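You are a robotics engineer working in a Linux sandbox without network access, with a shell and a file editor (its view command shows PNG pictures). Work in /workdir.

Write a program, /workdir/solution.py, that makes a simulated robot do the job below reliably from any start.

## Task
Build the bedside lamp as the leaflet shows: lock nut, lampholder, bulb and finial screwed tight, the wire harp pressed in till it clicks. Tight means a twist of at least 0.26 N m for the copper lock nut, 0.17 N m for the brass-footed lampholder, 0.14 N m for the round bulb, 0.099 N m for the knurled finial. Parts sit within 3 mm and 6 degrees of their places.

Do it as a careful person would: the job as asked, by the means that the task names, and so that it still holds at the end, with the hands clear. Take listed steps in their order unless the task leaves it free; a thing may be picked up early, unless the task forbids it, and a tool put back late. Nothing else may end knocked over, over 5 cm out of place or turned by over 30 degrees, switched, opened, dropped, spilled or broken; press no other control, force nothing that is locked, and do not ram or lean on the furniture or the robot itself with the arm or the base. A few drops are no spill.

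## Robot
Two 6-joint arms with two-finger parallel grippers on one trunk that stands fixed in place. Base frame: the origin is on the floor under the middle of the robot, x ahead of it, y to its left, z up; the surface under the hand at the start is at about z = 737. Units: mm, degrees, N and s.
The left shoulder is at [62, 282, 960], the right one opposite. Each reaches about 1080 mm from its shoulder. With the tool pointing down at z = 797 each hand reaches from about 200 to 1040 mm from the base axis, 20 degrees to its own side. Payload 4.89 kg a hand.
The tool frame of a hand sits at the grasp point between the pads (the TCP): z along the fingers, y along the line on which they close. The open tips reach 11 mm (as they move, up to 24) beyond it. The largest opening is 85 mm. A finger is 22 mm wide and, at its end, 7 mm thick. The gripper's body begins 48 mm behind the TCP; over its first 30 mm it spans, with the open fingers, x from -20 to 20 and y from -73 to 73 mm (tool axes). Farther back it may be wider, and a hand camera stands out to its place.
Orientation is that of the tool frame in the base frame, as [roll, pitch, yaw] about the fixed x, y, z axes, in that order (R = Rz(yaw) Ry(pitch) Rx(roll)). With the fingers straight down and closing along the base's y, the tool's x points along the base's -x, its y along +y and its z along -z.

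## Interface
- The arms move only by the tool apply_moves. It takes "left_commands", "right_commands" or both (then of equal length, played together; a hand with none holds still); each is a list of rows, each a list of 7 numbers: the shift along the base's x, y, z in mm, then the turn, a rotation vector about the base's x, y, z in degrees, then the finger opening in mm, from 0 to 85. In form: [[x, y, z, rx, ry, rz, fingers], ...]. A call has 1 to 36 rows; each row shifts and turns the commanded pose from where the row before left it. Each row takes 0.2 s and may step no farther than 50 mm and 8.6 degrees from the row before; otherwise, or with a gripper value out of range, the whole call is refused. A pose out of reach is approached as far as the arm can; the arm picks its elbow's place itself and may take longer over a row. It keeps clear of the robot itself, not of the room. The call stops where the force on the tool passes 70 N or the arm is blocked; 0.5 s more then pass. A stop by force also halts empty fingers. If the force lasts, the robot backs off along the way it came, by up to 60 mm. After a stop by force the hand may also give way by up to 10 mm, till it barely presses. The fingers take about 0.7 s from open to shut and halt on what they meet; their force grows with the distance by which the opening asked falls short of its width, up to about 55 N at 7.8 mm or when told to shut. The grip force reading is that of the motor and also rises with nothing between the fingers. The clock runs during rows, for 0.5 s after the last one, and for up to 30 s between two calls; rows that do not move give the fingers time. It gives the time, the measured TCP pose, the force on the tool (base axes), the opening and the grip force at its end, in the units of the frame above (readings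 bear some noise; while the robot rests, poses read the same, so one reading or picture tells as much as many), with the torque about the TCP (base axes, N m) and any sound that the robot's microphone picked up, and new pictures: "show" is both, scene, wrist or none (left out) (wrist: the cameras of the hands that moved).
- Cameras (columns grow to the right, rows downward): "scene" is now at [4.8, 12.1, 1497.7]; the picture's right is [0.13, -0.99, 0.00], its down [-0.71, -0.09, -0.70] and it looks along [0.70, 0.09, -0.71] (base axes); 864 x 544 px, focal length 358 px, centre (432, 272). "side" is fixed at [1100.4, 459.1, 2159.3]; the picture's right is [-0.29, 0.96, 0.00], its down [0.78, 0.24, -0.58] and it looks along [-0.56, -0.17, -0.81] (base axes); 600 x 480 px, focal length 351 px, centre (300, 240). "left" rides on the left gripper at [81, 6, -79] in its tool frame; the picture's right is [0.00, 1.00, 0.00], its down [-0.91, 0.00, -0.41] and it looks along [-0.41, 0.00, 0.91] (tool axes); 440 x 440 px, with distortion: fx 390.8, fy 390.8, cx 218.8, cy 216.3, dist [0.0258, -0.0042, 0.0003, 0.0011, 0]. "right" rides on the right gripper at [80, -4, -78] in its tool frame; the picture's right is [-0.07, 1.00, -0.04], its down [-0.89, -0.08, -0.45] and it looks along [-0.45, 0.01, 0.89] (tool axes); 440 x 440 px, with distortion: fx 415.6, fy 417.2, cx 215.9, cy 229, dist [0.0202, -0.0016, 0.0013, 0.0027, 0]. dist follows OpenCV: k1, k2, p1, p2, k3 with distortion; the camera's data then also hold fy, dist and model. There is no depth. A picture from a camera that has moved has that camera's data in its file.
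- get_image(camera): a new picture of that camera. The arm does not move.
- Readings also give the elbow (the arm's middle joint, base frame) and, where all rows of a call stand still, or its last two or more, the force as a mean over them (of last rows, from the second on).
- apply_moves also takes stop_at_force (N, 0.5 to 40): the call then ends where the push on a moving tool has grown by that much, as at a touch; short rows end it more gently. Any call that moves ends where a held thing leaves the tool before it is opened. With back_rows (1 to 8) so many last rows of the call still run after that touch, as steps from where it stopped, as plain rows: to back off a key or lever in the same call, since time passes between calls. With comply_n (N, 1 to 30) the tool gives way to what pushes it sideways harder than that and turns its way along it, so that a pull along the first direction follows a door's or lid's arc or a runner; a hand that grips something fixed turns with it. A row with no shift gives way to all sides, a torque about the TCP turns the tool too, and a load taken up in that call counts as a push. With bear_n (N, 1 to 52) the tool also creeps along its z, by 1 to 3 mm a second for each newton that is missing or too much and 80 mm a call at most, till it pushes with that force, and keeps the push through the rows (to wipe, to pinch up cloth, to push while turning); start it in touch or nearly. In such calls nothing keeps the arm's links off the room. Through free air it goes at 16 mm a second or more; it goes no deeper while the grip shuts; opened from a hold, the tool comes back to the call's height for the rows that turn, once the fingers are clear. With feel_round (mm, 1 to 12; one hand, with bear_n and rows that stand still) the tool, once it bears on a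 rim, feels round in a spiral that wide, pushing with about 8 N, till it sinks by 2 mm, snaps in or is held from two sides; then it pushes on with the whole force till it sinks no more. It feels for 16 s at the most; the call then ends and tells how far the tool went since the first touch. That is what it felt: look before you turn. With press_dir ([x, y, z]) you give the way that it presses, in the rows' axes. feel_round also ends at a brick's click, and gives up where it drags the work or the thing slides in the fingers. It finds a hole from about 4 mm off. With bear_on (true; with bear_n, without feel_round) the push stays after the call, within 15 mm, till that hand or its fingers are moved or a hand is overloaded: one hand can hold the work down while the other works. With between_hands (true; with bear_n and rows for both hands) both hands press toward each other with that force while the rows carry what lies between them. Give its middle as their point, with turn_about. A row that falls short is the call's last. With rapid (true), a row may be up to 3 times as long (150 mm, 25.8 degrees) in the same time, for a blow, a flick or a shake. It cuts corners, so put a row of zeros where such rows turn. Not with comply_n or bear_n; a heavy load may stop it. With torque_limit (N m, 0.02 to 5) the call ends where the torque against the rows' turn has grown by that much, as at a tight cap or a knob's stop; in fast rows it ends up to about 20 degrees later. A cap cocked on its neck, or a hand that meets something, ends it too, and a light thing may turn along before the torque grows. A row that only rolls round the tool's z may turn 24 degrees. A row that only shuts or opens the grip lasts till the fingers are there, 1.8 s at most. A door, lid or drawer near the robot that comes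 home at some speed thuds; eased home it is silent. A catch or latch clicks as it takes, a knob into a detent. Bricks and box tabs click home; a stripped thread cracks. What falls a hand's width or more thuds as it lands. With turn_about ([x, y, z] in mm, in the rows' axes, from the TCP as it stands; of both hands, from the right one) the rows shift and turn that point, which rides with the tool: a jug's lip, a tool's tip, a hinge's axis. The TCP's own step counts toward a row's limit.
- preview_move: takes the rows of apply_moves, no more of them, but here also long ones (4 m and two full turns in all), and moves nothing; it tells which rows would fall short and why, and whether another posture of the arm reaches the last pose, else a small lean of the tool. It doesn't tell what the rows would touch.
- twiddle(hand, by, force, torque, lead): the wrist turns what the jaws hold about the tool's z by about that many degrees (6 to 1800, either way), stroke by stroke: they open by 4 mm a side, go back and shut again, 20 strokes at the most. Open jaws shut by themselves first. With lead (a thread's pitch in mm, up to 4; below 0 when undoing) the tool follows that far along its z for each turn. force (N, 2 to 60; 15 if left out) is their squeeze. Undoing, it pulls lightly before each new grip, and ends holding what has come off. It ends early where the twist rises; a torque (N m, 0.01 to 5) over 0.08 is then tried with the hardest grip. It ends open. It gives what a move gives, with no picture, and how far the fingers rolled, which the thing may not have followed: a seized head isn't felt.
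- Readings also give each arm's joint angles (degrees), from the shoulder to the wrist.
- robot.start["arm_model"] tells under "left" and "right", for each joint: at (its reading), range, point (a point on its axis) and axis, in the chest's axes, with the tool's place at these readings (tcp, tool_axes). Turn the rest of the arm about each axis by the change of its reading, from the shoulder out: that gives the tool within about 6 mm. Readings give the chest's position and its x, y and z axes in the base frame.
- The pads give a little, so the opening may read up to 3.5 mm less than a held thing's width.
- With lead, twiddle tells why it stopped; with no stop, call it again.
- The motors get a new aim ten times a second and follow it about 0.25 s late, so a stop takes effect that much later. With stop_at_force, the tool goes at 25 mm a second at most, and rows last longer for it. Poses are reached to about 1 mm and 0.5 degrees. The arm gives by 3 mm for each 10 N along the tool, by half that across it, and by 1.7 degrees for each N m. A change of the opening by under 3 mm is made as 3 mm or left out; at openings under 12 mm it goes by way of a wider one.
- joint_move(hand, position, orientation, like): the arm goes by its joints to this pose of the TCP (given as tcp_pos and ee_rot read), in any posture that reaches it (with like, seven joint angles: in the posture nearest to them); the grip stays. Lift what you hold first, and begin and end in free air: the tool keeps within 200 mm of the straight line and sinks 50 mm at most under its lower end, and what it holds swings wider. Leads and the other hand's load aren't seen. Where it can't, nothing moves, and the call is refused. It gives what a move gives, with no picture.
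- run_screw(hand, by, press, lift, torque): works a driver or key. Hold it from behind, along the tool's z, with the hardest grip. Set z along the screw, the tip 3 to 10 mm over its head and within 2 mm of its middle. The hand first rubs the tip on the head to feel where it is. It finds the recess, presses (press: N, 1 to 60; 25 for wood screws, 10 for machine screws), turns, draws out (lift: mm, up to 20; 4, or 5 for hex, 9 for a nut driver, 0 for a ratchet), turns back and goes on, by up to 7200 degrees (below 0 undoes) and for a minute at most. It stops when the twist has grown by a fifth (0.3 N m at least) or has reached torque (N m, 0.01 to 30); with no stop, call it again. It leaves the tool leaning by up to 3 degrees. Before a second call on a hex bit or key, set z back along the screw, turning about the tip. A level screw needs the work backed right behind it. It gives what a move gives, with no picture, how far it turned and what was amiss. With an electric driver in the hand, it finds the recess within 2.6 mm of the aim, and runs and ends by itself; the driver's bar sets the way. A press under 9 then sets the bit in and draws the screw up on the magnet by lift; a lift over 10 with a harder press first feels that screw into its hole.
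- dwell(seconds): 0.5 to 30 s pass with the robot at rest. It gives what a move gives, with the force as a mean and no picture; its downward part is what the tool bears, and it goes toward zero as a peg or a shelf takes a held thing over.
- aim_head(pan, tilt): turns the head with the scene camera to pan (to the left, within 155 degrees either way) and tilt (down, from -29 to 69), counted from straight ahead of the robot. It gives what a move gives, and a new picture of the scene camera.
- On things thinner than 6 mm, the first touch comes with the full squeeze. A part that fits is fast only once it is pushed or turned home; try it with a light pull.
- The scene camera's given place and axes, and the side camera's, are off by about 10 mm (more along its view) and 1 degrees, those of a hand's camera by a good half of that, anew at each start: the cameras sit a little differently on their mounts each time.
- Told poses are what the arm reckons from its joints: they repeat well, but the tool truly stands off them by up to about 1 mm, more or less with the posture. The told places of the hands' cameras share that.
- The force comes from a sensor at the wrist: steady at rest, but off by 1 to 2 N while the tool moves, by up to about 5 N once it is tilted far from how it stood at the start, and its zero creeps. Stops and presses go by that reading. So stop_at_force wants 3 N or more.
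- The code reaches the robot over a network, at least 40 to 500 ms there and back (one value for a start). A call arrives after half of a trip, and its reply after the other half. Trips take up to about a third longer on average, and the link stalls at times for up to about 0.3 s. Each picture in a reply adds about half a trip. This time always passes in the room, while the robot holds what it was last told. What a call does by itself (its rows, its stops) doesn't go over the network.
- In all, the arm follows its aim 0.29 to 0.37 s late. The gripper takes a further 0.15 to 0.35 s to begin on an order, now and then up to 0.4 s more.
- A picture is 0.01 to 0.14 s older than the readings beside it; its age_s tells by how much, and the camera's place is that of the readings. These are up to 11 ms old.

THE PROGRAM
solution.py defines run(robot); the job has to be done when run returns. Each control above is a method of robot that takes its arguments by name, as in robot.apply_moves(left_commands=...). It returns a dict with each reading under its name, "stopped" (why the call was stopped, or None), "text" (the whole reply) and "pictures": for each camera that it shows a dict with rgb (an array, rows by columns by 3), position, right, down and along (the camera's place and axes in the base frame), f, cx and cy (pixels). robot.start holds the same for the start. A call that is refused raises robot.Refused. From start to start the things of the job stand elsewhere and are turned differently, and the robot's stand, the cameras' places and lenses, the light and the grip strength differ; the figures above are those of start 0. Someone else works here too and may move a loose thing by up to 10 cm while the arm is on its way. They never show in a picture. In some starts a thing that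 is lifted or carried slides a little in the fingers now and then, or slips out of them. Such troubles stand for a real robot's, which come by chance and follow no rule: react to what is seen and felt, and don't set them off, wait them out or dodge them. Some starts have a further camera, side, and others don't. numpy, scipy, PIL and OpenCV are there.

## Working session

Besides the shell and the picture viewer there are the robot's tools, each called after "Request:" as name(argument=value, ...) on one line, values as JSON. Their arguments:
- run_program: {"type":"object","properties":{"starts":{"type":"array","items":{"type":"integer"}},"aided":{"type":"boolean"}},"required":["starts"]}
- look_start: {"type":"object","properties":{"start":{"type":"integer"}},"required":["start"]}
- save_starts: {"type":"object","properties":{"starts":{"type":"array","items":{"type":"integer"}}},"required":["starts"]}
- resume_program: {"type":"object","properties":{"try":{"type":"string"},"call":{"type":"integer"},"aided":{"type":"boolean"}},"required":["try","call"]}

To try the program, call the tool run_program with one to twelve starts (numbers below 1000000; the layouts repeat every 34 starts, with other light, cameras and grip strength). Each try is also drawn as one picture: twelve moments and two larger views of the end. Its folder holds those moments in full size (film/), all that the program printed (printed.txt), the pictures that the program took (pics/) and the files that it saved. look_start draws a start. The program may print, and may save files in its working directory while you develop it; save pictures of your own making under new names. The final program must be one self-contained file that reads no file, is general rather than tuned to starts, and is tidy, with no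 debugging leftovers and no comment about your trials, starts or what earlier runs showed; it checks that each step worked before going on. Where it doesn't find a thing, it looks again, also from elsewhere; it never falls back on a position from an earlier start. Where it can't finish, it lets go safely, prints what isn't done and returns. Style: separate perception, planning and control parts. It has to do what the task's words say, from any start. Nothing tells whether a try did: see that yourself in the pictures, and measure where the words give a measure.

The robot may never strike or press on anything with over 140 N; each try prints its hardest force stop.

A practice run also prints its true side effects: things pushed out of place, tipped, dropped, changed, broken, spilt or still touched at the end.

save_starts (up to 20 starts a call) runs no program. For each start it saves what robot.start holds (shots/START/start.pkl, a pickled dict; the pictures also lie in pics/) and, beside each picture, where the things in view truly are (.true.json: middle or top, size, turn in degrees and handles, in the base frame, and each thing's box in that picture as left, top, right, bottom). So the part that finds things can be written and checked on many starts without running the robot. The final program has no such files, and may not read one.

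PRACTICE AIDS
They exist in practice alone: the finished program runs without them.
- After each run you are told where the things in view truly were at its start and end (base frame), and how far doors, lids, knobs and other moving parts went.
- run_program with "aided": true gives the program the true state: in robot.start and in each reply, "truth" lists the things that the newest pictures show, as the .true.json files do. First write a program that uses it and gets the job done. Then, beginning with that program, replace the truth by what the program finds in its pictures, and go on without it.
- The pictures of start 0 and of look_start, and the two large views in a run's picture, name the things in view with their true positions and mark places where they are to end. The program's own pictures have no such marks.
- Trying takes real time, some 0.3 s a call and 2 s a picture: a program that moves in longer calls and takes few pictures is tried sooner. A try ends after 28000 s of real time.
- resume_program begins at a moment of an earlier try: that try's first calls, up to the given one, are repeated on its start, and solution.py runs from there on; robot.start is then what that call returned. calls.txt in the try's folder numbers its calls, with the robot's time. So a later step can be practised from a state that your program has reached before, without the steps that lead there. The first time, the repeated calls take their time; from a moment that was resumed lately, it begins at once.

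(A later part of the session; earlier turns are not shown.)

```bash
            return None
        legs = [direct] + [Leg(a, b, direct.spin - np.copysign(360, direct.spin))] * (not plumb)
        return next((leg for leg in legs if passable(leg, plumb)), None)

    nodes = [start, goal]
    for pose in (start, goal):
        nodes += [pose.shifted(Z * rise) for rise in (20, 45, 80, 120, 160, 200, 250, 320, 390)
                  if pose.p[2] + rise < terrain.table + 500]
        inward = unit((shoulder(hand) - pose.p) * [1, 1, 0])
        nodes += [Pose(np.r_[(pose.p + inward * back)[:2], terrain.table + height], pose.R)
                  for back, height in ((70, 200), (140, 280), (200, 400))]
    nodes += [Pose(parking(hand).p + [90, -SIDES[hand] * inward, rise], tool_axes(0)) for inward, rise in ((50, 0), (220, 70))]
    nodes = nodes[:2] + [node for node in nodes[2:] if posture(hand, node)]

    def effort(i, j):
        return Leg(nodes[i], nodes[j]).steps(1, 0.2) + 0.2 * length(nodes[i].p - nodes[j].p)

    ways = {0: []}
    remaining = [effort(i, 1) for i in range(len(nodes))]
    queue = [(effort(0, j) + remaining[j], 0, j) for j in range(1, len(nodes))]
    heapq.heapify(queue)
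    while queue and 1 not in ways:
        total, i, j = heapq.heappop(queue)
        leg = j not in ways and connect(nodes[i], nodes[j])
        if leg:
            ways[j] = ways[i] + [leg]
            for k in set(range(len(nodes))) - set(ways):
                heapq.heappush(queue, (total - remaining[j] + 60 + effort(j, k) + remaining[k], j, k))
    return ways.get(1)


@dataclass
class Grasp:
    """A way to hold a part: the hand is turned about the part's axis by spin and leans by lean."""
    hand: str
    thing: Thing
    spin: float
    lean: float
    tool: Pose
    cost: float

    @property
    def held(self):
        """The part in the tool's frame."""
        return self.thing.at(self.tool.inverse @ self.thing.pose)


PAD_SPOTS = np.array([(x, 0, -depth) for x in np.arange(-11, 11.1, 1) for depth in np.arange(0.5, 20, 0.5)])


def place_pads(thing, spin, lean, table):
    """The tool pose that lays most of the part's hold line well inside the pads, and how firm that is (0 to 1).

    The pads stay off the table, and above the part's underside so that it can be set on something.
    """
    axes = thing.pose.R @ tool_axes(spin, lean)
    tip = fingertip(thing.width)
    line = (thing.place(np.linspace(*thing.kind.hold, 9)) - thing.handle) @ axes
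    contact = PAD_SPOTS[:, None] + line
    inside = np.minimum(PAD_HALF - abs(contact[..., 0]), -contact[..., 2])
    firmness = np.sqrt(np.clip(inside / 6, 0, 1)).mean(1)
    half = (thing.width + FINGER_ROOM) / 2 + PAD_THICK
    corners = np.array([(x, y, 0) for x in (-PAD_HALF, PAD_HALF) for y in (-half, half)])
    corners = thing.handle + (corners - PAD_SPOTS[:, None]) @ axes.T
    underside = -2.5 if thing.kind.stands_first and thing.tilt > 45 else 1.3
    allowed = (corners[..., 2].min(1) > table + 1.3) & (((corners - thing.pose.p) @ thing.pose.axis).min(1) > underside)
    best = np.argmax((firmness - 0.003 * length(PAD_SPOTS)) * allowed)
    return Pose(thing.handle - axes @ (PAD_SPOTS[best] + Z * tip), axes), firmness[best] * allowed[best]


def level_spin(thing):
    """The spin at which the fingers close level on a part that doesn't stand upright."""
    return bearing(thing.pose.R[2])


def regrasp(grasp, thing, table):
    """The same grasp on the part as it has been seen since."""
    if thing.pose.axis @ grasp.thing.pose.axis < 0:
        thing = thing.flipped()
    spin = bearing(thing.pose.R.T @ grasp.tool.R[:, 1]) - 90
    if thing.kind.period:
        spin = round(spin / 180) * 180
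    return replace(grasp, thing=thing, spin=spin, tool=place_pads(thing, spin, grasp.lean, table)[0])


def plan_grasps(scene, thing):
    """The best grasp of the part for each hand and each lean that allows one."""
    terrain, kind = Terrain(scene, thing), thing.kind
    standing = abs(thing.pose.axis[2]) > 0.98
    versions = [thing] + [thing.flipped()] * (kind.reversible and thing.tilt > 45)
    if kind.period:
        versions = [thing.at(thing.pose @ Pose(R=turn(Z * yaw))) for yaw in range(0, 360, kind.period) if yaw != 180]
        spins = (0, 180)
    best = {}
    for version in versions:
        if not kind.period:
            spins = range(0, 360, 15) if standing else [level_spin(version) + half + roll for half in (0, 180)
                                                        for roll in (0, -7, 7, -14, 14, -21, 21)]
        for spin, lean in itertools.product(spins, range(-175, 181, 5)):
            axes = version.pose.R @ tool_axes(spin, lean)
            if axes[2, 2] > -0.5 or abs(axes[2, 1]) > 0.4 or (standing and abs(lean) < 30 and lean % 10):
                continue
            tool, firmness = place_pads(version, spin, lean, scene.table)
            for hand in SIDES if firmness > 0.36 else ():
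                cost = terrain.cost(hand, tool, thing.width + FINGER_ROOM, 55) + 60 * (1 - firmness) + 50 * abs(axes[2, 1])
                if cost < (best[hand, lean].cost if (hand, lean) in best else np.inf):
                    best[hand, lean] = Grasp(hand, version, spin, lean, tool, cost)
    return sorted(best.values(), key=lambda grasp: grasp.cost)


def plan_seating(scene, terrain, step, hand, held):
    """The part's best pose where the hand leaves it on the lamp, with its cost."""
    kind = step.kind
    yaws = {'harp': (0, 180), 'shade': range(30, 360, 60)}.get(kind.name, range(0, 360, 15))
    rise = (scene.lamp.shape.height - step.landing) * scene.scale + 25
    options = [scene.on_lamp(kind, step.landing, yaw).pose for yaw in yaws]
    return min(((terrain.cost(hand, pose @ held.pose.inverse, held.width + FINGER_ROOM, rise), pose) for pose in options),
               key=first)


def plan_mounting(scene, step, thing, grasps=None):
    """The best grasp with which the part can go straight on the lamp, or None."""
    terrain = Terrain(scene, thing)
    best = None
    for grasp in plan_grasps(scene, thing) if grasps is None else grasps:
        if abs(grasp.lean) > (30 if thing.kind.stands_first else 100) or (best and grasp.cost > best.cost):
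            continue
        cost = grasp.cost + plan_seating(scene, terrain, step, grasp.hand, grasp.held)[0] + 0.1 * abs(grasp.lean)
        if cost < (best.cost if best else np.inf):
            best = replace(grasp, cost=cost)
    return best


def reach_of(spots):
    """Distances of spots from the nearer and from the farther shoulder."""
    return np.sort([length(spots[..., :2] - shoulder(hand)[:2]) for hand in SIDES], axis=0)


def table_spots(scene, inset):
    """A grid of spots that lie so far inside the area in which the kit was laid out."""
    low, high = scene.area[:, 0].min(0), scene.area[:, 0].max(0)
    grid = itertools.product(*(np.arange(a, b, 10.0) for a, b in zip(low, high)))
    return np.array([(*xy, scene.table) for xy in grid if cv2.pointPolygonTest(scene.area, xy, True) > inset])


def free_spots(scene, terrain, thing, count=8):
    """Roomy spots that are easy to reach and away from the lamp, the best first."""
    spots = table_spots(scene, 35)
    room = terrain.room()[terrain.cells(spots)] - thing.reach
    near, far = reach_of(spots)
    merit = (np.minimum(room, 70) - 0.6 * np.maximum(near - 780, 0) - 0.15 * np.maximum(far - 880, 0)
             - 0.6 * np.maximum(190 - length(spots - scene.lamp.pose.p), 0))
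    chosen = []
    for spot in spots[room > 12][np.argsort(-merit[room > 12])]:
        if len(chosen) < count and all(length(spot - other) > 45 for other in chosen):
            chosen.append(spot)
    return chosen


def plan_turning(scene, thing, grasps):
    """A grasp and a pose to set the part down so that it ends nearer to upright, or None.

    A lying part is stood up, leaning so little that it rocks upright; an inverted one is laid on its side.
    """
    terrain = Terrain(scene, thing)
    spots = free_spots(scene, terrain, thing)
    options = [(np.inf, None)]
    for grasp in grasps:
        steepest = 40 if grasp.lean > 0 else 61
        tilt = max(abs(grasp.lean) - steepest, 0 if thing.tilt < 135 else 75)
        if tilt > (25 if thing.tilt < 135 else 110):
            continue
        for (rank, spot), yaw in itertools.product(enumerate(spots), range(0, 360, 20)):
            axes = tool_axes(yaw, grasp.lean - np.copysign(tilt, grasp.lean)) @ grasp.held.pose.R
            goal = thing.at(Pose(R=axes)).resting(spot).pose
            cost = terrain.cost(grasp.hand, goal @ grasp.held.pose.inverse, thing.width + FINGER_ROOM, 55)
            options.append((grasp.cost + cost + 2 * rank + 0.5 * tilt, (grasp, goal)))
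    return min(options, key=first)[1]


def plan_set_down(scene, terrain, hand, held, axes):
    """Poses in which a held part can be set down tilted as in these axes, with their costs, the best first."""
    options = []
    for (rank, spot), yaw in itertools.product(enumerate(free_spots(scene, terrain, held)), range(0, 360, 30)):
        goal = held.at(Pose(R=turn(Z * yaw) @ axes)).resting(spot).pose
        tool = (goal @ held.pose.inverse).shifted(Z * 2)
        options.append((terrain.cost(hand, tool, held.width + FINGER_ROOM, 55) + 2 * rank, yaw, goal))
    options.sort(key=first)
    best_by_yaw = {yaw: (cost, goal) for cost, yaw, goal in reversed(options) if cost < np.inf}
    return sorted(best_by_yaw.values(), key=first)


def plan_part(scene, step, thing):
    """What to do next with a part: (grasp, None) to mount it, (grasp, pose) to set it down better, or None."""
    def outlook(part):
        grasps = plan_grasps(scene, part)
        direct = plan_mounting(scene, step, part, grasps)
        return grasps, (direct, None) if direct else part.tilt > 45 and plan_turning(scene, part, grasps)

    grasps, plan = outlook(thing)
    if plan or not grasps:
        return plan or None
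    scene = copy.copy(scene)
    scene.swap(thing, None)
    terrain = Terrain(scene)
    for grasp in grasps[:3]:
        for _, goal in plan_set_down(scene, terrain, grasp.hand, grasp.held, grasp.thing.pose.R):
            if outlook(thing.at(goal))[1]:
                return grasp, goal
    return None


WORKING_REACH = 765  # from a shoulder, within which a hand can point straight down over the whole lamp


def plan_site(scene, highest_lift):
    """A better spot for the lamp and the lift that the way there needs, or None."""
    lamp, terrain = scene.lamp, Terrain(scene, scene.lamp)
    radius = length(lamp.shape.points[:, :2]).max() * lamp.scale
    spots = table_spots(scene, radius - 15)
    near, far = reach_of(spots)
    room = terrain.room()[terrain.cells(spots)] - radius
    cost = 0.5 * np.maximum(far - 850, 0) + 0.15 * length(spots - lamp.pose.p) + 0.5 * np.maximum(45 - room, 0)
    disc = np.array([(x, y, 0) for x in range(-70, 71, 7) for y in range(-70, 71, 7) if np.hypot(x, y) < radius + 2])
    options = [(np.inf, None)]
    for i in np.flatnonzero((near < WORKING_REACH - 8) & (far < 960) & (room > 12)):
        swept = (np.linspace(lamp.pose.p, spots[i], 16)[:, None] + disc).reshape(-1, 3)
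        lift = max(terrain.maps[terrain.cells(swept)][:, 1].max() - scene.table, 0)
        if lift <= highest_lift:
            options.append((cost[i] + 2 * lift + 30 * (lift > 0), (spots[i], lift)))
    return min(options, key=first)[1]


def viewpoint(target, distance, yaw, tilt):
    """A tool pose from which the hand's camera has the target in sight beside the fingers."""
    axes = tool_axes(yaw, tilt)
    return Pose(target - axes @ (np.array([80, 0, -77]) + distance * np.array([-0.37, 0, 0.93])), axes)


def plan_looks(scene, target, distance, tilts, count):
    """Viewpoints of one hand on a target that lie well apart, as (hand, poses)."""
    terrain = Terrain(scene)
    hand = min(SIDES, key=lambda name: length(target - shoulder(name)))
    ahead = bearing(target - shoulder(hand))
    poses = [viewpoint(target, distance + more, ahead + yaw, tilt) for more in (0, 70, 140) for tilt in tilts
             for yaw in (0, -35, 35, -70, 70)]
    chosen = []
    for pose in poses:
        stance = pose.p[2] > scene.table + 110 and posture(hand, pose)
        if stance and len(chosen) < count and all(length(pose(HAND_SPHERES[3, :3]) - other(HAND_SPHERES[3, :3])) > 70
                                                  for other in chosen):
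            grade, beyond = terrain.clearance(stance, WIDE_OPEN)
            chosen += [pose] * int(grade > terrain.ROOMY and beyond < 20)
    return hand, chosen


def survey_poses(hand, table):
    """Two rows of poses that look down on the hand's half of the table, then three that look across it."""
    side = SIDES[hand]
    rows = [(680, 50, -20, -9), (690, 195, 10, -10), (690, 345, -10, -10),
            (825, 345, -15, 0), (810, 195, 10, 0), (770, 65, -15, 3),
            (790, 290, -45, 25), (715, 40, 0, 30), (740, -30, 32, 18)]
    return [Pose((x + 15 * side * (y < 100), 85 + side * y, table + 310), tool_axes(side * yaw, tilt))
            for x, y, yaw, tilt in rows]
E
cat > dev/t6.py <<'E'
# offline planning over all layouts from the true start states
from data import *
import json
from multiprocessing import Pool
cv2.setNumThreads(1)
def scene_of(s):
    seen={};rng=np.random.default_rng(s)
    for f in glob.glob(f'shots/{s%34}/pics/*.true.json'):
        for t in json.load(open(f))['things']: seen[(t['name'],tuple(t['centre']))]=t
    T=[(NAMES[t['name']],t) for t in seen.values() if t['name'] in NAMES];f=dict(T)['foot'];sc=Scene(f['foot_top_z'][0]);sc.scale=(f['size'][0]+f['size'][2])/314
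    for n,t in T:
        k=KINDS[n];R=turn(Z*(t['yaw'] if t['tilt']<20 else rng.uniform(0,360)))@turn(X*t['tilt']*(t['tilt']>20));th=Thing(k,Pose(t['centre']-R@k.shape.middle*sc.scale,R),sc.scale)
        th=th.resting(np.r_[th.middle[:2],sc.table+4*(n=='harp')])
        if n=='foot': sc.lamp=th
        else: sc.loose.append(th)
        if n=='harp': sc.block=Thing(KINDS['block'],Pose(th.place([30.5,0,-4]),R),sc.scale)
    b=sc.block;up=unit(b.pose.R@[0,.58,.81]);o=b.pose([-200,115,0])
    sc.leaflet=find_leaflet(o+rng.uniform(-190,190,(300,1))*b.pose.R[:,0]+rng.uniform(20,280,(300,1))*up,sc.table)
    sc.area=cv2.convexHull(np.vstack([t.footprint for t in sc.things(sc.leaflet)]));return sc
def one(s):
    sc=scene_of(s);out=f'{s:2}';t0=time.time()
    def route(h,a,b,w,load,*wo):
        o='left' if h=='right' else 'right';return '' if plan_route(Terrain(sc,*wo),h,a,b,w,load,posture(o,parking(o)).spheres) else 'NOROUTE'
    for i,st in enumerate(STEPS):
        if i<=7 and reach_of(sc.lamp.pose.p)[0]>WORKING_REACH:
            p=plan_site(sc,0 if i<7 else 70)
            if p: sc.lamp=sc.lamp.at(Pose(p[0]));out+=f' [{p[0][0]:.0f},{p[0][1]:.0f},{p[1]:.0f}]'
            elif i==7: out+=' NOSITE'
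        c=[t for t in sc.loose if t.kind is st.kind]
        if not c: sc.lamp=sc.lamp_with(st.kind,st.seat);continue
        th=c[0];out+=' '+st.kind.name[:2];R=None
        for k in range(4):
            p=plan_part(sc,st,th)
            if not p: out+=f'FAIL{th.middle[:2].round()}';break
            g,goal=p;out+=f'{g.hand[0].upper()}{g.lean}'+(f'({g.cost:.0f})' if g.cost>100 else '')+route(g.hand,parking(g.hand),g.tool,th.width+11,None)
            if goal is None:
                P=plan_seating(sc,Terrain(sc,th),st,g.hand,g.held)[1];R=P.R;out+=route(g.hand,g.tool,P@g.held.pose.inverse,th.width,g.held,th);break
            out+='>'+route(g.hand,g.tool,goal@g.held.pose.inverse,th.width,g.held,th);new=th.at(goal)
            if 5<new.tilt<30:new=new.at(Pose(goal.p)).resting(np.r_[goal.p[:2],sc.table])
            sc.swap(th,new);th=new
        sc.swap(th,None);sc.lamp=sc.lamp_with(st.kind,st.seat,R)
    return out+f' {time.time()-t0:.0f}s'
if __name__=='__main__':
    for r in Pool(2).imap(one,eval(sys.argv[1])):print(r)
E
sed -i "s/'brass-footed lampholder':'holder'/'brass-footed lampholder':'lampholder'/" dev/data.py
export OMP_NUM_THREADS=1 OPENBLAS_NUM_THREADS=1; python3 - <<'E'
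import sys;sys.path.insert(0,'dev')
from data import *
import base0
for h in SIDES:
    for y,t in((20,30),(150,-50),(-70,10)):
        P=Pose((700,50,900),tool_axes(y,t));print(np.abs(posture(h,P,50).joints-base0.ik(h,P.p,P.R)).max().round(3),end=' ')
    print([bool(posture(h,p)) for p in survey_poses(h,737)],posture(h,parking(h)).joints)
E
time python3 dev/t6.py "range(4)"
```

```text
0.0 0.0 0.0 [True, True, True, True, True, True, True, True, True] [-23.96 -12.16 108.53  96.37  90.   -23.96]
0.0 0.0 0.0 [True, True, True, True, True, True, True, True, True] [-23.96 -12.16 108.53  96.37  90.   -23.96]multiprocessing.pool.RemoteTraceback: 
"""
Traceback (most recent call last):
  File "/workdir/dev/t6.py", line 33, in one
    p=plan_part(sc,st,th)
  File "/workdir/dev/built.py", line 1412, in plan_part
    grasps, plan = outlook(thing)
                   ~~~~~~~^^^^^^^
  File "/workdir/dev/built.py", line 1408, in outlook
    grasps = plan_grasps(scene, part)
  File "/workdir/dev/built.py", line 1302, in plan_grasps
    versions = [thing] + [thing.flipped()] * (kind.reversible and thing.tilt > 45)
                         ~~~~~~~~~~~~~~~~~~^~~~~~~~~~~~~~~~~~~~~~~~~~~~~~~~~~~~~~~
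TypeError: can't multiply sequence by non-int of type 'numpy.bool'
"""

The above exception was the direct cause of the following exception:

Traceback (most recent call last):
  File "/workdir/dev/t6.py", line 44, in <module>
    for r in Pool(2).imap(one,eval(sys.argv[1])):print(r)
             ~~~~~~~~~~~~^^^^^^^^^^^^^^^^^^^^^^^
TypeError: can't multiply sequence by non-int of type 'numpy.bool'

real	0m3.166s
user	0m5.561s
sys	0m0.136s
```

```bash
cd /workdir && ls -la . src dev && wc -l src/*.py && cat src/00_head.py
```

```text
.:
total 40
drwxr-xr-x  8 agent agent 4096 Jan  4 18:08 .
drwxr-xr-x 22 root  root  4096 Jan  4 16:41 ..
drwxr-xr-x  2 agent agent 4096 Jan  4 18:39 dev
drwxr-xr-x  2 agent agent 4096 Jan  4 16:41 pics
drwxr-xr-x 30 agent agent 4096 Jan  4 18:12 runs
drwxr-xr-x 42 agent agent 4096 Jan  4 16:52 shots
-rw-r--r--  1 agent agent 5377 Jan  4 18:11 solution.py
drwxr-xr-x  2 agent agent 4096 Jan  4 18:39 src
drwxr-xr-x  3 agent agent 4096 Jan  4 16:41 start0

dev:
total 9476
drwxr-xr-x 2 agent agent    4096 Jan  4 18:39 .
drwxr-xr-x 8 agent agent    4096 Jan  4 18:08 ..
-rw-r--r-- 1 agent agent    1935 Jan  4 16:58 ba0.py
-rw-r--r-- 1 agent agent    8289 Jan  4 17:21 base0.py
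-rw-r--r-- 1 agent agent   70603 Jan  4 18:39 built.py
-rw-r--r-- 1 agent agent     293 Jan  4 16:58 cal005.pkl
-rw-r--r-- 1 agent agent 4428610 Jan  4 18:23 col.pkl
-rw-r--r-- 1 agent agent    3056 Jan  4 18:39 data.py
-rw-r--r-- 1 agent agent    1966 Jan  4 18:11 exp_survey.py
-rw-r--r-- 1 agent agent    1795 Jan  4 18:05 lay.py
-rw-r--r-- 1 agent agent     595 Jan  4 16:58 lg.py
-rw-r--r-- 1 agent agent     778 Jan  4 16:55 mont.py
-rw-r--r-- 1 agent agent    1798 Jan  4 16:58 ortho.py
-rw-r--r-- 1 agent agent     277 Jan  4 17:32 pr.py
-rw-r--r-- 1 agent agent     440 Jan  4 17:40 rep.sh
-rw-r--r-- 1 agent agent     587 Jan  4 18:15 t1.py
-rw-r--r-- 1 agent agent     746 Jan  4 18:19 t2.py
-rw-r--r-- 1 agent agent    1589 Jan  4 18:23 t3.py
-rw-r--r-- 1 agent agent    2139 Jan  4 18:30 t4.py
-rw-r--r-- 1 agent agent    1215 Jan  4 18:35 t5.py
-rw-r--r-- 1 agent agent    2766 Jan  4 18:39 t6.py
-rw-r--r-- 1 agent agent     846 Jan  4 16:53 tab.py
-rw-r--r-- 1 agent agent    3802 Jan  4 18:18 tune.py
-rw-r--r-- 1 agent agent  912028 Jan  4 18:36 v.png
-rw-r--r-- 1 agent agent 4182610 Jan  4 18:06 v1.png

src:
total 84
drwxr-xr-x 2 agent agent  4096 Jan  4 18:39 .
drwxr-xr-x 8 agent agent  4096 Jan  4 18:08 ..
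-rw-r--r-- 1 agent agent  3519 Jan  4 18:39 00_head.py
-rw-r--r-- 1 agent agent 15754 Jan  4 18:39 10_models.py
-rw-r--r-- 1 agent agent 33264 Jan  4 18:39 20_perception.py
-rw-r--r-- 1 agent agent 18066 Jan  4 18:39 30_planning.py
  122 src/00_head.py
  332 src/10_models.py
  656 src/20_perception.py
  366 src/30_planning.py
 1476 total
"""Builds the bedside lamp with a two-armed robot.

Sections: geometry, models (parts, hand, arm), perception, planning, control and the job.
Units are mm, degrees, N and N m; poses are in the robot's base frame unless said otherwise.
"""
import copy
import heapq
import itertools
from dataclasses import dataclass, field, replace
from functools import cached_property, lru_cache

import cv2
import numpy as np
from scipy.optimize import least_squares
from scipy.spatial.distance import cdist
from scipy.spatial.transform import Rotation

# ======================================================================================
# Geometry
# ======================================================================================

X, Y, Z = np.eye(3)


def first(pair):
    return pair[0]


def unit(v):
    v = np.asarray(v, float)
    return v / (np.linalg.norm(v, axis=-1, keepdims=True) + 1e-12)


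def length(v):
    return np.linalg.norm(v, axis=-1)


def turn(vector):
    """Rotation matrix of a rotation vector given in degrees."""
    return cv2.Rodrigues(np.radians(np.asarray(vector, float)))[0]


def turn_vector(matrix):
    return Rotation.from_matrix(matrix).as_rotvec(degrees=True)


def angle_between(a, b):
    return np.degrees(np.arctan2(length(np.cross(a, b)), np.dot(a, b)))


def swing(a, b):
    """The smallest rotation that takes direction a to direction b."""
    axis = np.cross(a, b)
    if length(axis) < 1e-9:
        axis = np.cross(a, X if abs(unit(a)[0]) < 0.9 else Y)
    return turn(unit(axis) * angle_between(a, b))


def heading(yaw):
    return np.array([np.cos(np.radians(yaw)), np.sin(np.radians(yaw)), 0.0])


def bearing(v):
    return np.degrees(np.arctan2(v[1], v[0]))


def wrap(angle, period=360):
    return (angle + period / 2) % period - period / 2


class Pose:
    """A place p and an orientation R."""

    def __init__(self, p=(0, 0, 0), R=None):
        self.p = np.array(p, float)
        self.R = np.eye(3) if R is None else R

    def __matmul__(self, other):
        return Pose(self.p + self.R @ other.p, self.R @ other.R)

    def __call__(self, points):
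        return np.asarray(points) @ self.R.T + self.p

    @property
    def inverse(self):
        return Pose(-self.p @ self.R, self.R.T)

    @property
    def axis(self):
        return self.R[:, 2]

    def shifted(self, shift):
        return Pose(self.p + shift, self.R)

    def turned(self, rotation, about):
        return Pose(about + rotation @ (self.p - about), rotation @ self.R)


def tool_axes(yaw, tilt=0.0):
    """A hand that closes level; tilt > 0 leans it with its camera below, < 0 with it above."""
    return turn(Z * yaw) @ turn(-Y * tilt) @ np.diag([-1.0, 1.0, -1.0])


def tool_yaw(pose):
    return bearing(pose.R[:, 1]) - 90


class Leg:
    """A straight move of the tool that turns about the vertical by `spin` on the way."""

    def __init__(self, start, end, spin=None):
        self.start, self.end = start, end
        self.spin = wrap(tool_yaw(end) - tool_yaw(start)) if spin is None else spin
        self.lean = turn_vector(turn(-Z * self.spin) @ end.R @ start.R.T)

    def at(self, share):
        R = turn(Z * self.spin * share) @ turn(self.lean * share) @ self.start.R
        return Pose(self.start.p + share * (self.end.p - self.start.p), R)

    def steps(self, shift, angle):
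        """How many steps of at most this shift and angle the move takes."""
        return max(length(self.end.p - self.start.p) / shift, length(self.lean + Z * self.spin) / angle)
```

```bash
cd /workdir && cat src/10_models.py
```

```text
# ======================================================================================
# Models: the parts
# ======================================================================================

GRAIN = 2.5  # spacing of the sample points on a shape

# How each material looks beside the grey mat: log(red / green), log(blue / green), log(brightness).
MATERIALS = {
    'brass': (0.18, -0.56, -0.2), 'maple': (0.12, -0.28, 0.05), 'walnut': (0.24, -0.18, -0.7),
    'copper': (0.42, -0.31, -0.25), 'teal': (-0.52, 0.08, -0.55), 'linen': (0.04, -0.1, -0.2),
    'beech': (0.2, -0.28, -0.05), 'white': (0.0, 0.01, 0.5), 'steel': (0.0, -0.01, 0.15),
    'black': (-0.01, 0.04, -0.95),
}
MATERIAL_NAMES = [*MATERIALS, 'hole']


def _shares(size):
    count = max(1, int(np.ceil(size / GRAIN)))
    return (np.arange(count) + 0.5) / count


def lathe(profile, material, pose=Pose(), sides=32, stretch=(1, 1, 1)):
    """Edge and surface samples of a turned solid.

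    The profile is a closed loop of (radius, height[, material from here on]) that runs out
    along the bottom, up the outside and back along the top; the closing piece is the bore.
    Where a material is named, a line shows. An edge sample holds its place, its span, the normals
    of its two faces and whether it is a line; a surface sample its place, area vector and material.
    """
    ring = np.array([heading((k + 0.5) * 360 / sides) for k in range(sides)])
    grid = pose(np.array([(ring * v[0] + Z * v[1]) * stretch for v in profile]))
    above = np.roll(grid, -1, 0)
    beside, opposite = np.roll(grid, -1, 1), np.roll(above, -1, 1)
    areas = np.cross(opposite - grid, above - beside) / 2
    normals = unit(areas)
    paints = list(itertools.accumulate(profile, lambda last, v: v[2] if len(v) > 2 else last, initial=material))[1:]
    paints[-1] = 'hole'
    edges, skin = [], []
    bore = len(profile) - 1
    for i in range(len(profile)):
        rim = (beside[i], normals[min(i, bore - 1)], normals[max(i - 1, 0)], len(profile[i]) > 2 or i in (0, bore))
        rib = (above[i], normals[i], np.roll(normals[i], 1, 0), False)
        for end, first, second, seam in (rim, rib) if i < bore else (rim,):
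            span = end - grid[i]
            sharp = seam | ((first * second).sum(1) < 0.72)
            shares = _shares(length(span).max())
            edges += [np.c_[grid[i] + s * span, span / len(shares), first, second, sharp] for s in shares if span.any()]
        across = max(length(beside[i] - grid[i]).max(), length(opposite[i] - above[i]).max())
        cells = list(itertools.product(_shares(length(above[i] - grid[i]).max()), _shares(across)))
        for a, b in cells if across else ():
            points = (1 - a) * ((1 - b) * grid[i] + b * beside[i]) + a * ((1 - b) * above[i] + b * opposite[i])
            skin.append(np.c_[points, areas[i] / len(cells), np.full(sides, MATERIAL_NAMES.index(paints[i]))])
    return np.vstack(edges), np.vstack(skin)


def tube(bore, radius, low, high, material, pose=Pose(), **options):
    return lathe([(bore, low), (radius, low), (radius, high), (bore, high)], material, pose, **options)


def box(low, high, material):
    half = (np.array(high) - low) / 2
    middle = Pose((half + low) * [1, 1, 0])
    return tube(0, 2 ** 0.5, low[2], high[2], material, middle, sides=4, stretch=(half[0], half[1], 1))


def wire(points, radius, material):
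    points = np.array(points, float)
    pieces = []
        edges, skin = tube(0, radius, 0, length(b - a), material, Pose(a, swing(Z, b - a)), sides=10)
        pieces.append((edges[abs(unit(edges[:, 3:6]) @ unit(b - a)) > 0.9], skin))
    return pieces


def arc(radius, centre, low, high, count=10):
    """Profile points of a sphere between two heights."""
    angles = np.linspace(*np.arcsin((np.array([low, high]) - centre) / radius), count)
    return [(round(radius * np.cos(a), 3), centre + radius * np.sin(a)) for a in angles]


class Shape:
    """Solids joined into one body, at the kit's nominal size."""

    def __init__(self, *solids):
        self.edges = np.vstack([edges for edges, _ in solids])
        self.skin = skin = np.vstack([skin for _, skin in solids])
        self.points = skin[:, :3]
        outside = length(skin[:, 3:6]) * (skin[:, 6] < len(MATERIALS))
        self.spots = skin[np.sort(np.random.default_rng(0).choice(len(skin), 400, p=outside / outside.sum()))]
        self.middle = (self.edges[:, :3].min(0) + self.edges[:, :3].max(0)) / 2
        self.height = self.edges[:, 2].max()
        self.reach = length(self.points - self.middle).max()

    def solid(self, pose=Pose()):
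        """The shape as one solid of a larger body."""
        edges, skin = self.edges.copy(), self.skin.copy()
        for table, width in ((edges, 12), (skin, 6)):
            table[:, :width] = (table[:, :width].reshape(-1, 3) @ pose.R.T).reshape(-1, width)
            table[:, :3] += pose.p
        return edges, skin


BORE = 5.45
FOOT_HEIGHT, ROD_RADIUS, ROD_TOP = 22, 4.9, 189.5
SOCKET_X, SOCKET_TOP = 36, 16
HARP_HUB, HARP_TOP = 124.5, 135
SHADE_HUB = 92
GLOBE_RADIUS, GLOBE_CENTRE = 22.6, 47.8

FOOT = Shape(lathe([(0, 0), (62, 0), (62, 11), (48, 18), (25, FOOT_HEIGHT), (ROD_RADIUS, FOOT_HEIGHT, 'brass'),
                    (ROD_RADIUS, ROD_TOP), (0, ROD_TOP)], 'walnut', sides=48))
CUP = Shape(lathe([(BORE, 0), (28, 0), (28, 7.6), (20, 10), (11, 12), (BORE, 12)], 'brass'))
BARREL = Shape(lathe([(BORE, 0), (19.2, 0), (24, 7.4), (24, 20.6), (19.2, 28), (BORE, 28)], 'maple'))
RING = Shape(lathe([(BORE, 0), (14.3, 0), (14.3, 7.2), (13.6, 8), (BORE, 8)], 'brass'))
BALL = Shape(lathe([(BORE, 0), *arc(26.1, 22, 0, 44), (BORE, 44)], 'teal'))
CONE = Shape(lathe([(BORE, 0), (21, 0), (21, 8.7), (11.9, 26), (BORE, 26)], 'walnut'))
SLEEVE = Shape(tube(BORE, 10, 0, 14, 'black'))
NUT = Shape(tube(5.15, 11.4, 0, 10, 'copper'))
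SADDLE = Shape(tube(BORE, 10.4, 0, 9, 'steel'), box((8, -6.3, 0), (42.2, 6.3, 2.8), 'steel'),
               box((-42.2, -6.3, 0), (-8, 6.3, 2.8), 'steel'),
               *(tube(2.55, 6.3, 2.8, SOCKET_TOP, 'steel', Pose(X * x), sides=20) for x in (-SOCKET_X, SOCKET_X)))
HOLDER = Shape(lathe([(5.1, 0), (12.5, 0), (15.5, 4), (15.5, 9, 'white'), (15.5, 42), (7.5, 42)], 'brass'))
BULB = Shape(lathe([(0, 0), (2.9, 0), (4.5, 2.5), (4.5, 13), (7.1, 18), (8.1, 24.8, 'white'),
                    *arc(GLOBE_RADIUS, GLOBE_CENTRE, 28.5, 70, 13), (0, 70.4)], 'steel'))
FINIAL = Shape(lathe([(3.1, 0), (9, 0), (9, 8.5), (3.8, 12.3), (6.8, 16.8), (6.8, 19.8), (0, 27.7)], 'brass', sides=20))
HARP_BOW = ((SOCKET_X, 0), (35.7, 26), (42, 64), (34.9, 97.7), (29.2, 104.9), (9, 119.3))
HARP = Shape(tube(0, 9, 115.3, HARP_HUB, 'brass', sides=20), tube(0, 2.8, HARP_HUB, HARP_TOP, 'brass', sides=12),
             *(piece for side in (-1, 1) for piece in wire([(side * x, 0, z) for x, z in HARP_BOW], 1.9, 'brass')))
BLOCK = Shape(box((-82, -18, 0), (82, 18, 31), 'beech'))
SHADE = Shape(lathe([(72, 0), (74, 0), (74, 5.5, 'linen'), (50, 89, 'teal'), (49.6, 96), (46.7, 96)], 'teal', sides=48),
              tube(3.65, 11, SHADE_HUB - 3, SHADE_HUB, 'brass', sides=20),
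              *(piece for yaw in (0, 120, 240)
                for piece in wire([heading(yaw) * r + Z * (SHADE_HUB - 1) for r in (11, 48)], 1.9, 'brass')))
HARP_IN_BLOCK = (-30.5, 0, 4)
LEAFLET_LENGTH = 350


@dataclass(eq=False)
class Kind:
    """A kind of part. Its own z is up on the finished lamp, and the fingers close along its own y."""
    name: str
    shape: Shape
    width: float = 0  # between the pads
    hold: tuple = ((0, 0, 0), (0, 0, 0))  # ends of the line along which the pads may bear
    squeeze: float = 85  # by how much less than its width the fingers are asked to close
    rests: tuple = (0,)  # tilts in which it is laid out
    fallen: tuple = ()  # further tilts in which it may come to rest
    period: float = 0  # turn about z after which it looks the same; 0 if round
    reversible: bool = False  # the same either way up
    rolls: tuple = ()  # if it is a sphere: the tilts worth trying
    stands_first: bool = False  # can only be mounted from a grip from above


def upright(low, high):
    return (0, 0, low), (0, 0, high)


KINDS = {kind.name: kind for kind in (
    Kind('foot', FOOT, 10, upright(172, 189)),
    Kind('block', BLOCK, period=180),
    Kind('cup', CUP, 53.5, upright(0, 7.6), fallen=(90, 162, 180)),
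    Kind('barrel', BARREL, 46, upright(7.4, 20.6), fallen=(90,), reversible=True),
    Kind('ring', RING, 28.5, upright(0, 8), fallen=(90,), reversible=True),
    Kind('ball', BALL, 49.5, upright(18, 26), fallen=(45, 90), reversible=True, rolls=(0, 30, 45, 60, 75, 90)),
    Kind('cone', CONE, 40, upright(0, 8.7), fallen=(90, 118, 180)),
    Kind('sleeve', SLEEVE, 19, upright(0, 14), fallen=(90,), reversible=True),
    Kind('saddle', SADDLE, 20, upright(0, 9), fallen=(90, 180), period=180),
    Kind('nut', NUT, 23, upright(0, 10), fallen=(90,), reversible=True),
    Kind('lampholder', HOLDER, 31, upright(14, 36), rests=(90,), fallen=(0, 180)),
    Kind('bulb', BULB, 45, upright(GLOBE_CENTRE - 4, GLOBE_CENTRE + 4), 5, rests=(71, 105), rolls=(54, 71, 88, 105)),
    Kind('harp', HARP, 18, upright(115.3, HARP_HUB), fallen=(86,), period=180),
    Kind('shade', SHADE, 4, ((19, 0, SHADE_HUB - 1), (35, 0, SHADE_HUB - 1)), period=120),
    Kind('finial', FINIAL, 17.3, upright(0, 8.5), 5, rests=(100,), fallen=(0,), stands_first=True),
)}


@dataclass
class Thread:
    pitch: float
    travel: float  # from where the part rests when it is set on, down to its seat
    tight: float  # the twist that the task asks for


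@dataclass
class Step:
    """One panel of the leaflet. Heights are those of the part's underside over the table."""
    kind: Kind
    seat: float
    entry: float = ROD_TOP  # where it first meets what it goes on
    thread: Thread = None

    @property
    def landing(self):
        return self.seat + (self.thread.travel if self.thread else 0)


STEPS = [Step(KINDS[name], *rest) for name, *rest in (
    ('cup', 22), ('barrel', 34), ('ring', 62), ('ball', 70), ('ring', 114), ('cone', 122), ('sleeve', 148),
    ('saddle', 162),
    ('nut', 171, ROD_TOP, Thread(1.0, 7.2, 0.26)),
    ('lampholder', 182.8, ROD_TOP, Thread(1.0, 4.4, 0.17)),
    ('bulb', 206.6, 225, Thread(2.8, 7.8, 0.14)),
    ('harp', 165.4, 162 + SOCKET_TOP),
    ('shade', 202.4, 213),
    ('finial', 293.4, 300.5, Thread(1.0, 6.5, 0.099)),
)]


class Thing:
    """A part of some kind, at a pose and a scale."""

    def __init__(self, kind, pose, scale):
        self.kind, self.shape, self.pose, self.scale = kind, kind.shape, pose, scale
        self.middle = self.place(self.shape.middle)
        self.handle = self.place(np.mean(kind.hold, axis=0))
        self.reach = self.shape.reach * scale
        self.width = kind.width * scale

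    def place(self, points):
        return self.pose(np.asarray(points) * self.scale)

    @cached_property
    def points(self):
        return self.place(self.shape.points)

    @cached_property
    def footprint(self):
        return cv2.convexHull(self.points[:, :2].astype('f'))

    @property
    def tilt(self):
        return angle_between(self.pose.axis, Z)

    def at(self, pose):
        return Thing(self.kind, pose, self.scale)

    def resting(self, spot):
        """The thing with its middle over the spot and its lowest point at the spot's height."""
        low = self.place(self.shape.edges[:, :3])[:, 2].min()
        return self.at(self.pose.shifted(spot - np.r_[self.middle[:2], low]))

    def flipped(self):
        return self.at(self.pose.turned(turn(self.pose.R[:, 0] * 180), self.middle))


# ======================================================================================
# Models: the robot
# ======================================================================================

SIDES = {'left': 1, 'right': -1}
WIDE_OPEN = 85
PAD_HALF, PAD_LENGTH, PAD_THICK = 11, 37, 7
ARM_BASE = np.array([60.0, 420.0, 960.0])  # of the left arm; the right one is its mirror image
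UPPER_ARM, FOREARM, WRIST_SIDE, WRIST_LINK, HAND_LENGTH = 425, 392, 134, 100, 242
JOINT_RANGE = np.array([(-60, 80), (-40, 105), (14, 150), (20, 215), (22, 142), (-172, 172)])  # as far as used
HAND_BOXES = (((-20, -68, -78), (20, 68, -48)), ((-32, -45, -95), (32, 45, -75)), ((-36, -36, -220), (36, 36, -95)),
              ((-58, -20, -120), (-30, 20, -81)), ((36, -12, -140), (80, 12, -108)),
              ((64, -21, -112), (88, 21, -74)), ((80, -21, -112), (101, 21, -80)))
HAND_SPHERES = np.array([(0, 0, -5, 45), (0, 0, -60, 72), (0, 0, -110, 62), (82, 0, -95, 34)])
LINK_RADIUS = 52


def fingertip(opening):
    """How far beyond the tool's centre point the fingers reach."""
    return -33 + np.sqrt(57 ** 2 - (opening / 2 - 6) ** 2)


def finger_boxes(opening):
    """Opposite corners of the pads, of their backs and of the knuckles."""
    tip, half = fingertip(opening), opening / 2
    return [((-x, side * half, tip - far), (x, side * (half + thick), tip - near))
            for x, thick, near, far in ((PAD_HALF, PAD_THICK, 0, PAD_LENGTH), (PAD_HALF, 14, 7, 45),
                                        (19, 30, 40, 55), (20, 62 - 0.38 * opening, 52, 70)) for side in (-1, 1)]


def box_points(boxes, spacing):
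    """Points on the faces of boxes."""
    points = []
    for corners in boxes:
        lines = [np.linspace(a, b, int(abs(b - a) / spacing) + 2) for a, b in zip(*corners)]
        grid = np.stack(np.meshgrid(*lines), -1).reshape(-1, 3)
        points.append(grid[((grid == corners[0]) | (grid == corners[1])).any(1)])
    return np.vstack(points)


HAND_POINTS = box_points(HAND_BOXES, 9)


@lru_cache(maxsize=None)
def finger_points(opening):
    boxes = finger_boxes(opening)
    return np.vstack([box_points(boxes[:4], 4), box_points(boxes[4:], 7)])


@dataclass
class Posture:
    joints: np.ndarray
    links: np.ndarray  # centres of the spheres that hold the forearm and the wrist
    tool: Pose

    @property
    def spheres(self):
        return np.vstack([np.c_[self.links, np.full(len(self.links), LINK_RADIUS)],
                          np.c_[self.tool(HAND_SPHERES[:, :3]), HAND_SPHERES[:, 3]]])


def shoulder(hand):
    return ARM_BASE * [1, SIDES[hand], 1]


def posture(hand, tool, slack=0):
    """The arm's elbow-up posture for a tool pose, or None if that is out of the joints' range."""
    mirror = np.array([1, SIDES[hand], 1])
    z, x = tool.axis * mirror, tool.R[:, 0] * mirror
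    wrist = tool.p * mirror - HAND_LENGTH * z - ARM_BASE
    swivel = bearing(wrist) + np.degrees(np.arcsin(min(WRIST_SIDE / length(wrist[:2]), 1)))
    out, side = heading(swivel), heading(swivel + 90)
    pitch = np.arctan2(-z[2], z @ out)
    link = np.sin(pitch) * out + np.cos(pitch) * Z
    ahead, up = (wrist - WRIST_LINK * link) @ out, wrist[2] - WRIST_LINK * link[2]
    bend = np.arccos(np.clip((ahead ** 2 + up ** 2 - UPPER_ARM ** 2 - FOREARM ** 2) / (2 * UPPER_ARM * FOREARM), -1, 1))
    lift = np.arctan2(ahead, up) - np.arctan2(FOREARM * np.sin(bend), UPPER_ARM + FOREARM * np.cos(bend))
    roll = np.arctan2(np.linalg.det([link, x, z]), -link @ x)
    joints = np.r_[-swivel, np.degrees([lift, bend, lift + bend + np.pi / 2 - pitch, np.arccos(-z @ side), roll])]
    if (joints < JOINT_RANGE[:, 0] - slack).any() or (joints > JOINT_RANGE[:, 1] + slack).any():
        return None
    elbow, end = UPPER_ARM * (np.sin(lift) * out + np.cos(lift) * Z), ahead * out + up * Z
    links = [end + (elbow - end) * share for share in (1, 0.8, 0.6, 0.4, 0.2, 0)]
    links += [end - side * WRIST_SIDE / 2, wrist - 115 * link, wrist - 50 * link, wrist - 15 * z, wrist + 60 * z]
    return Posture(joints, (np.array(links) + ARM_BASE) * mirror, tool)
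```

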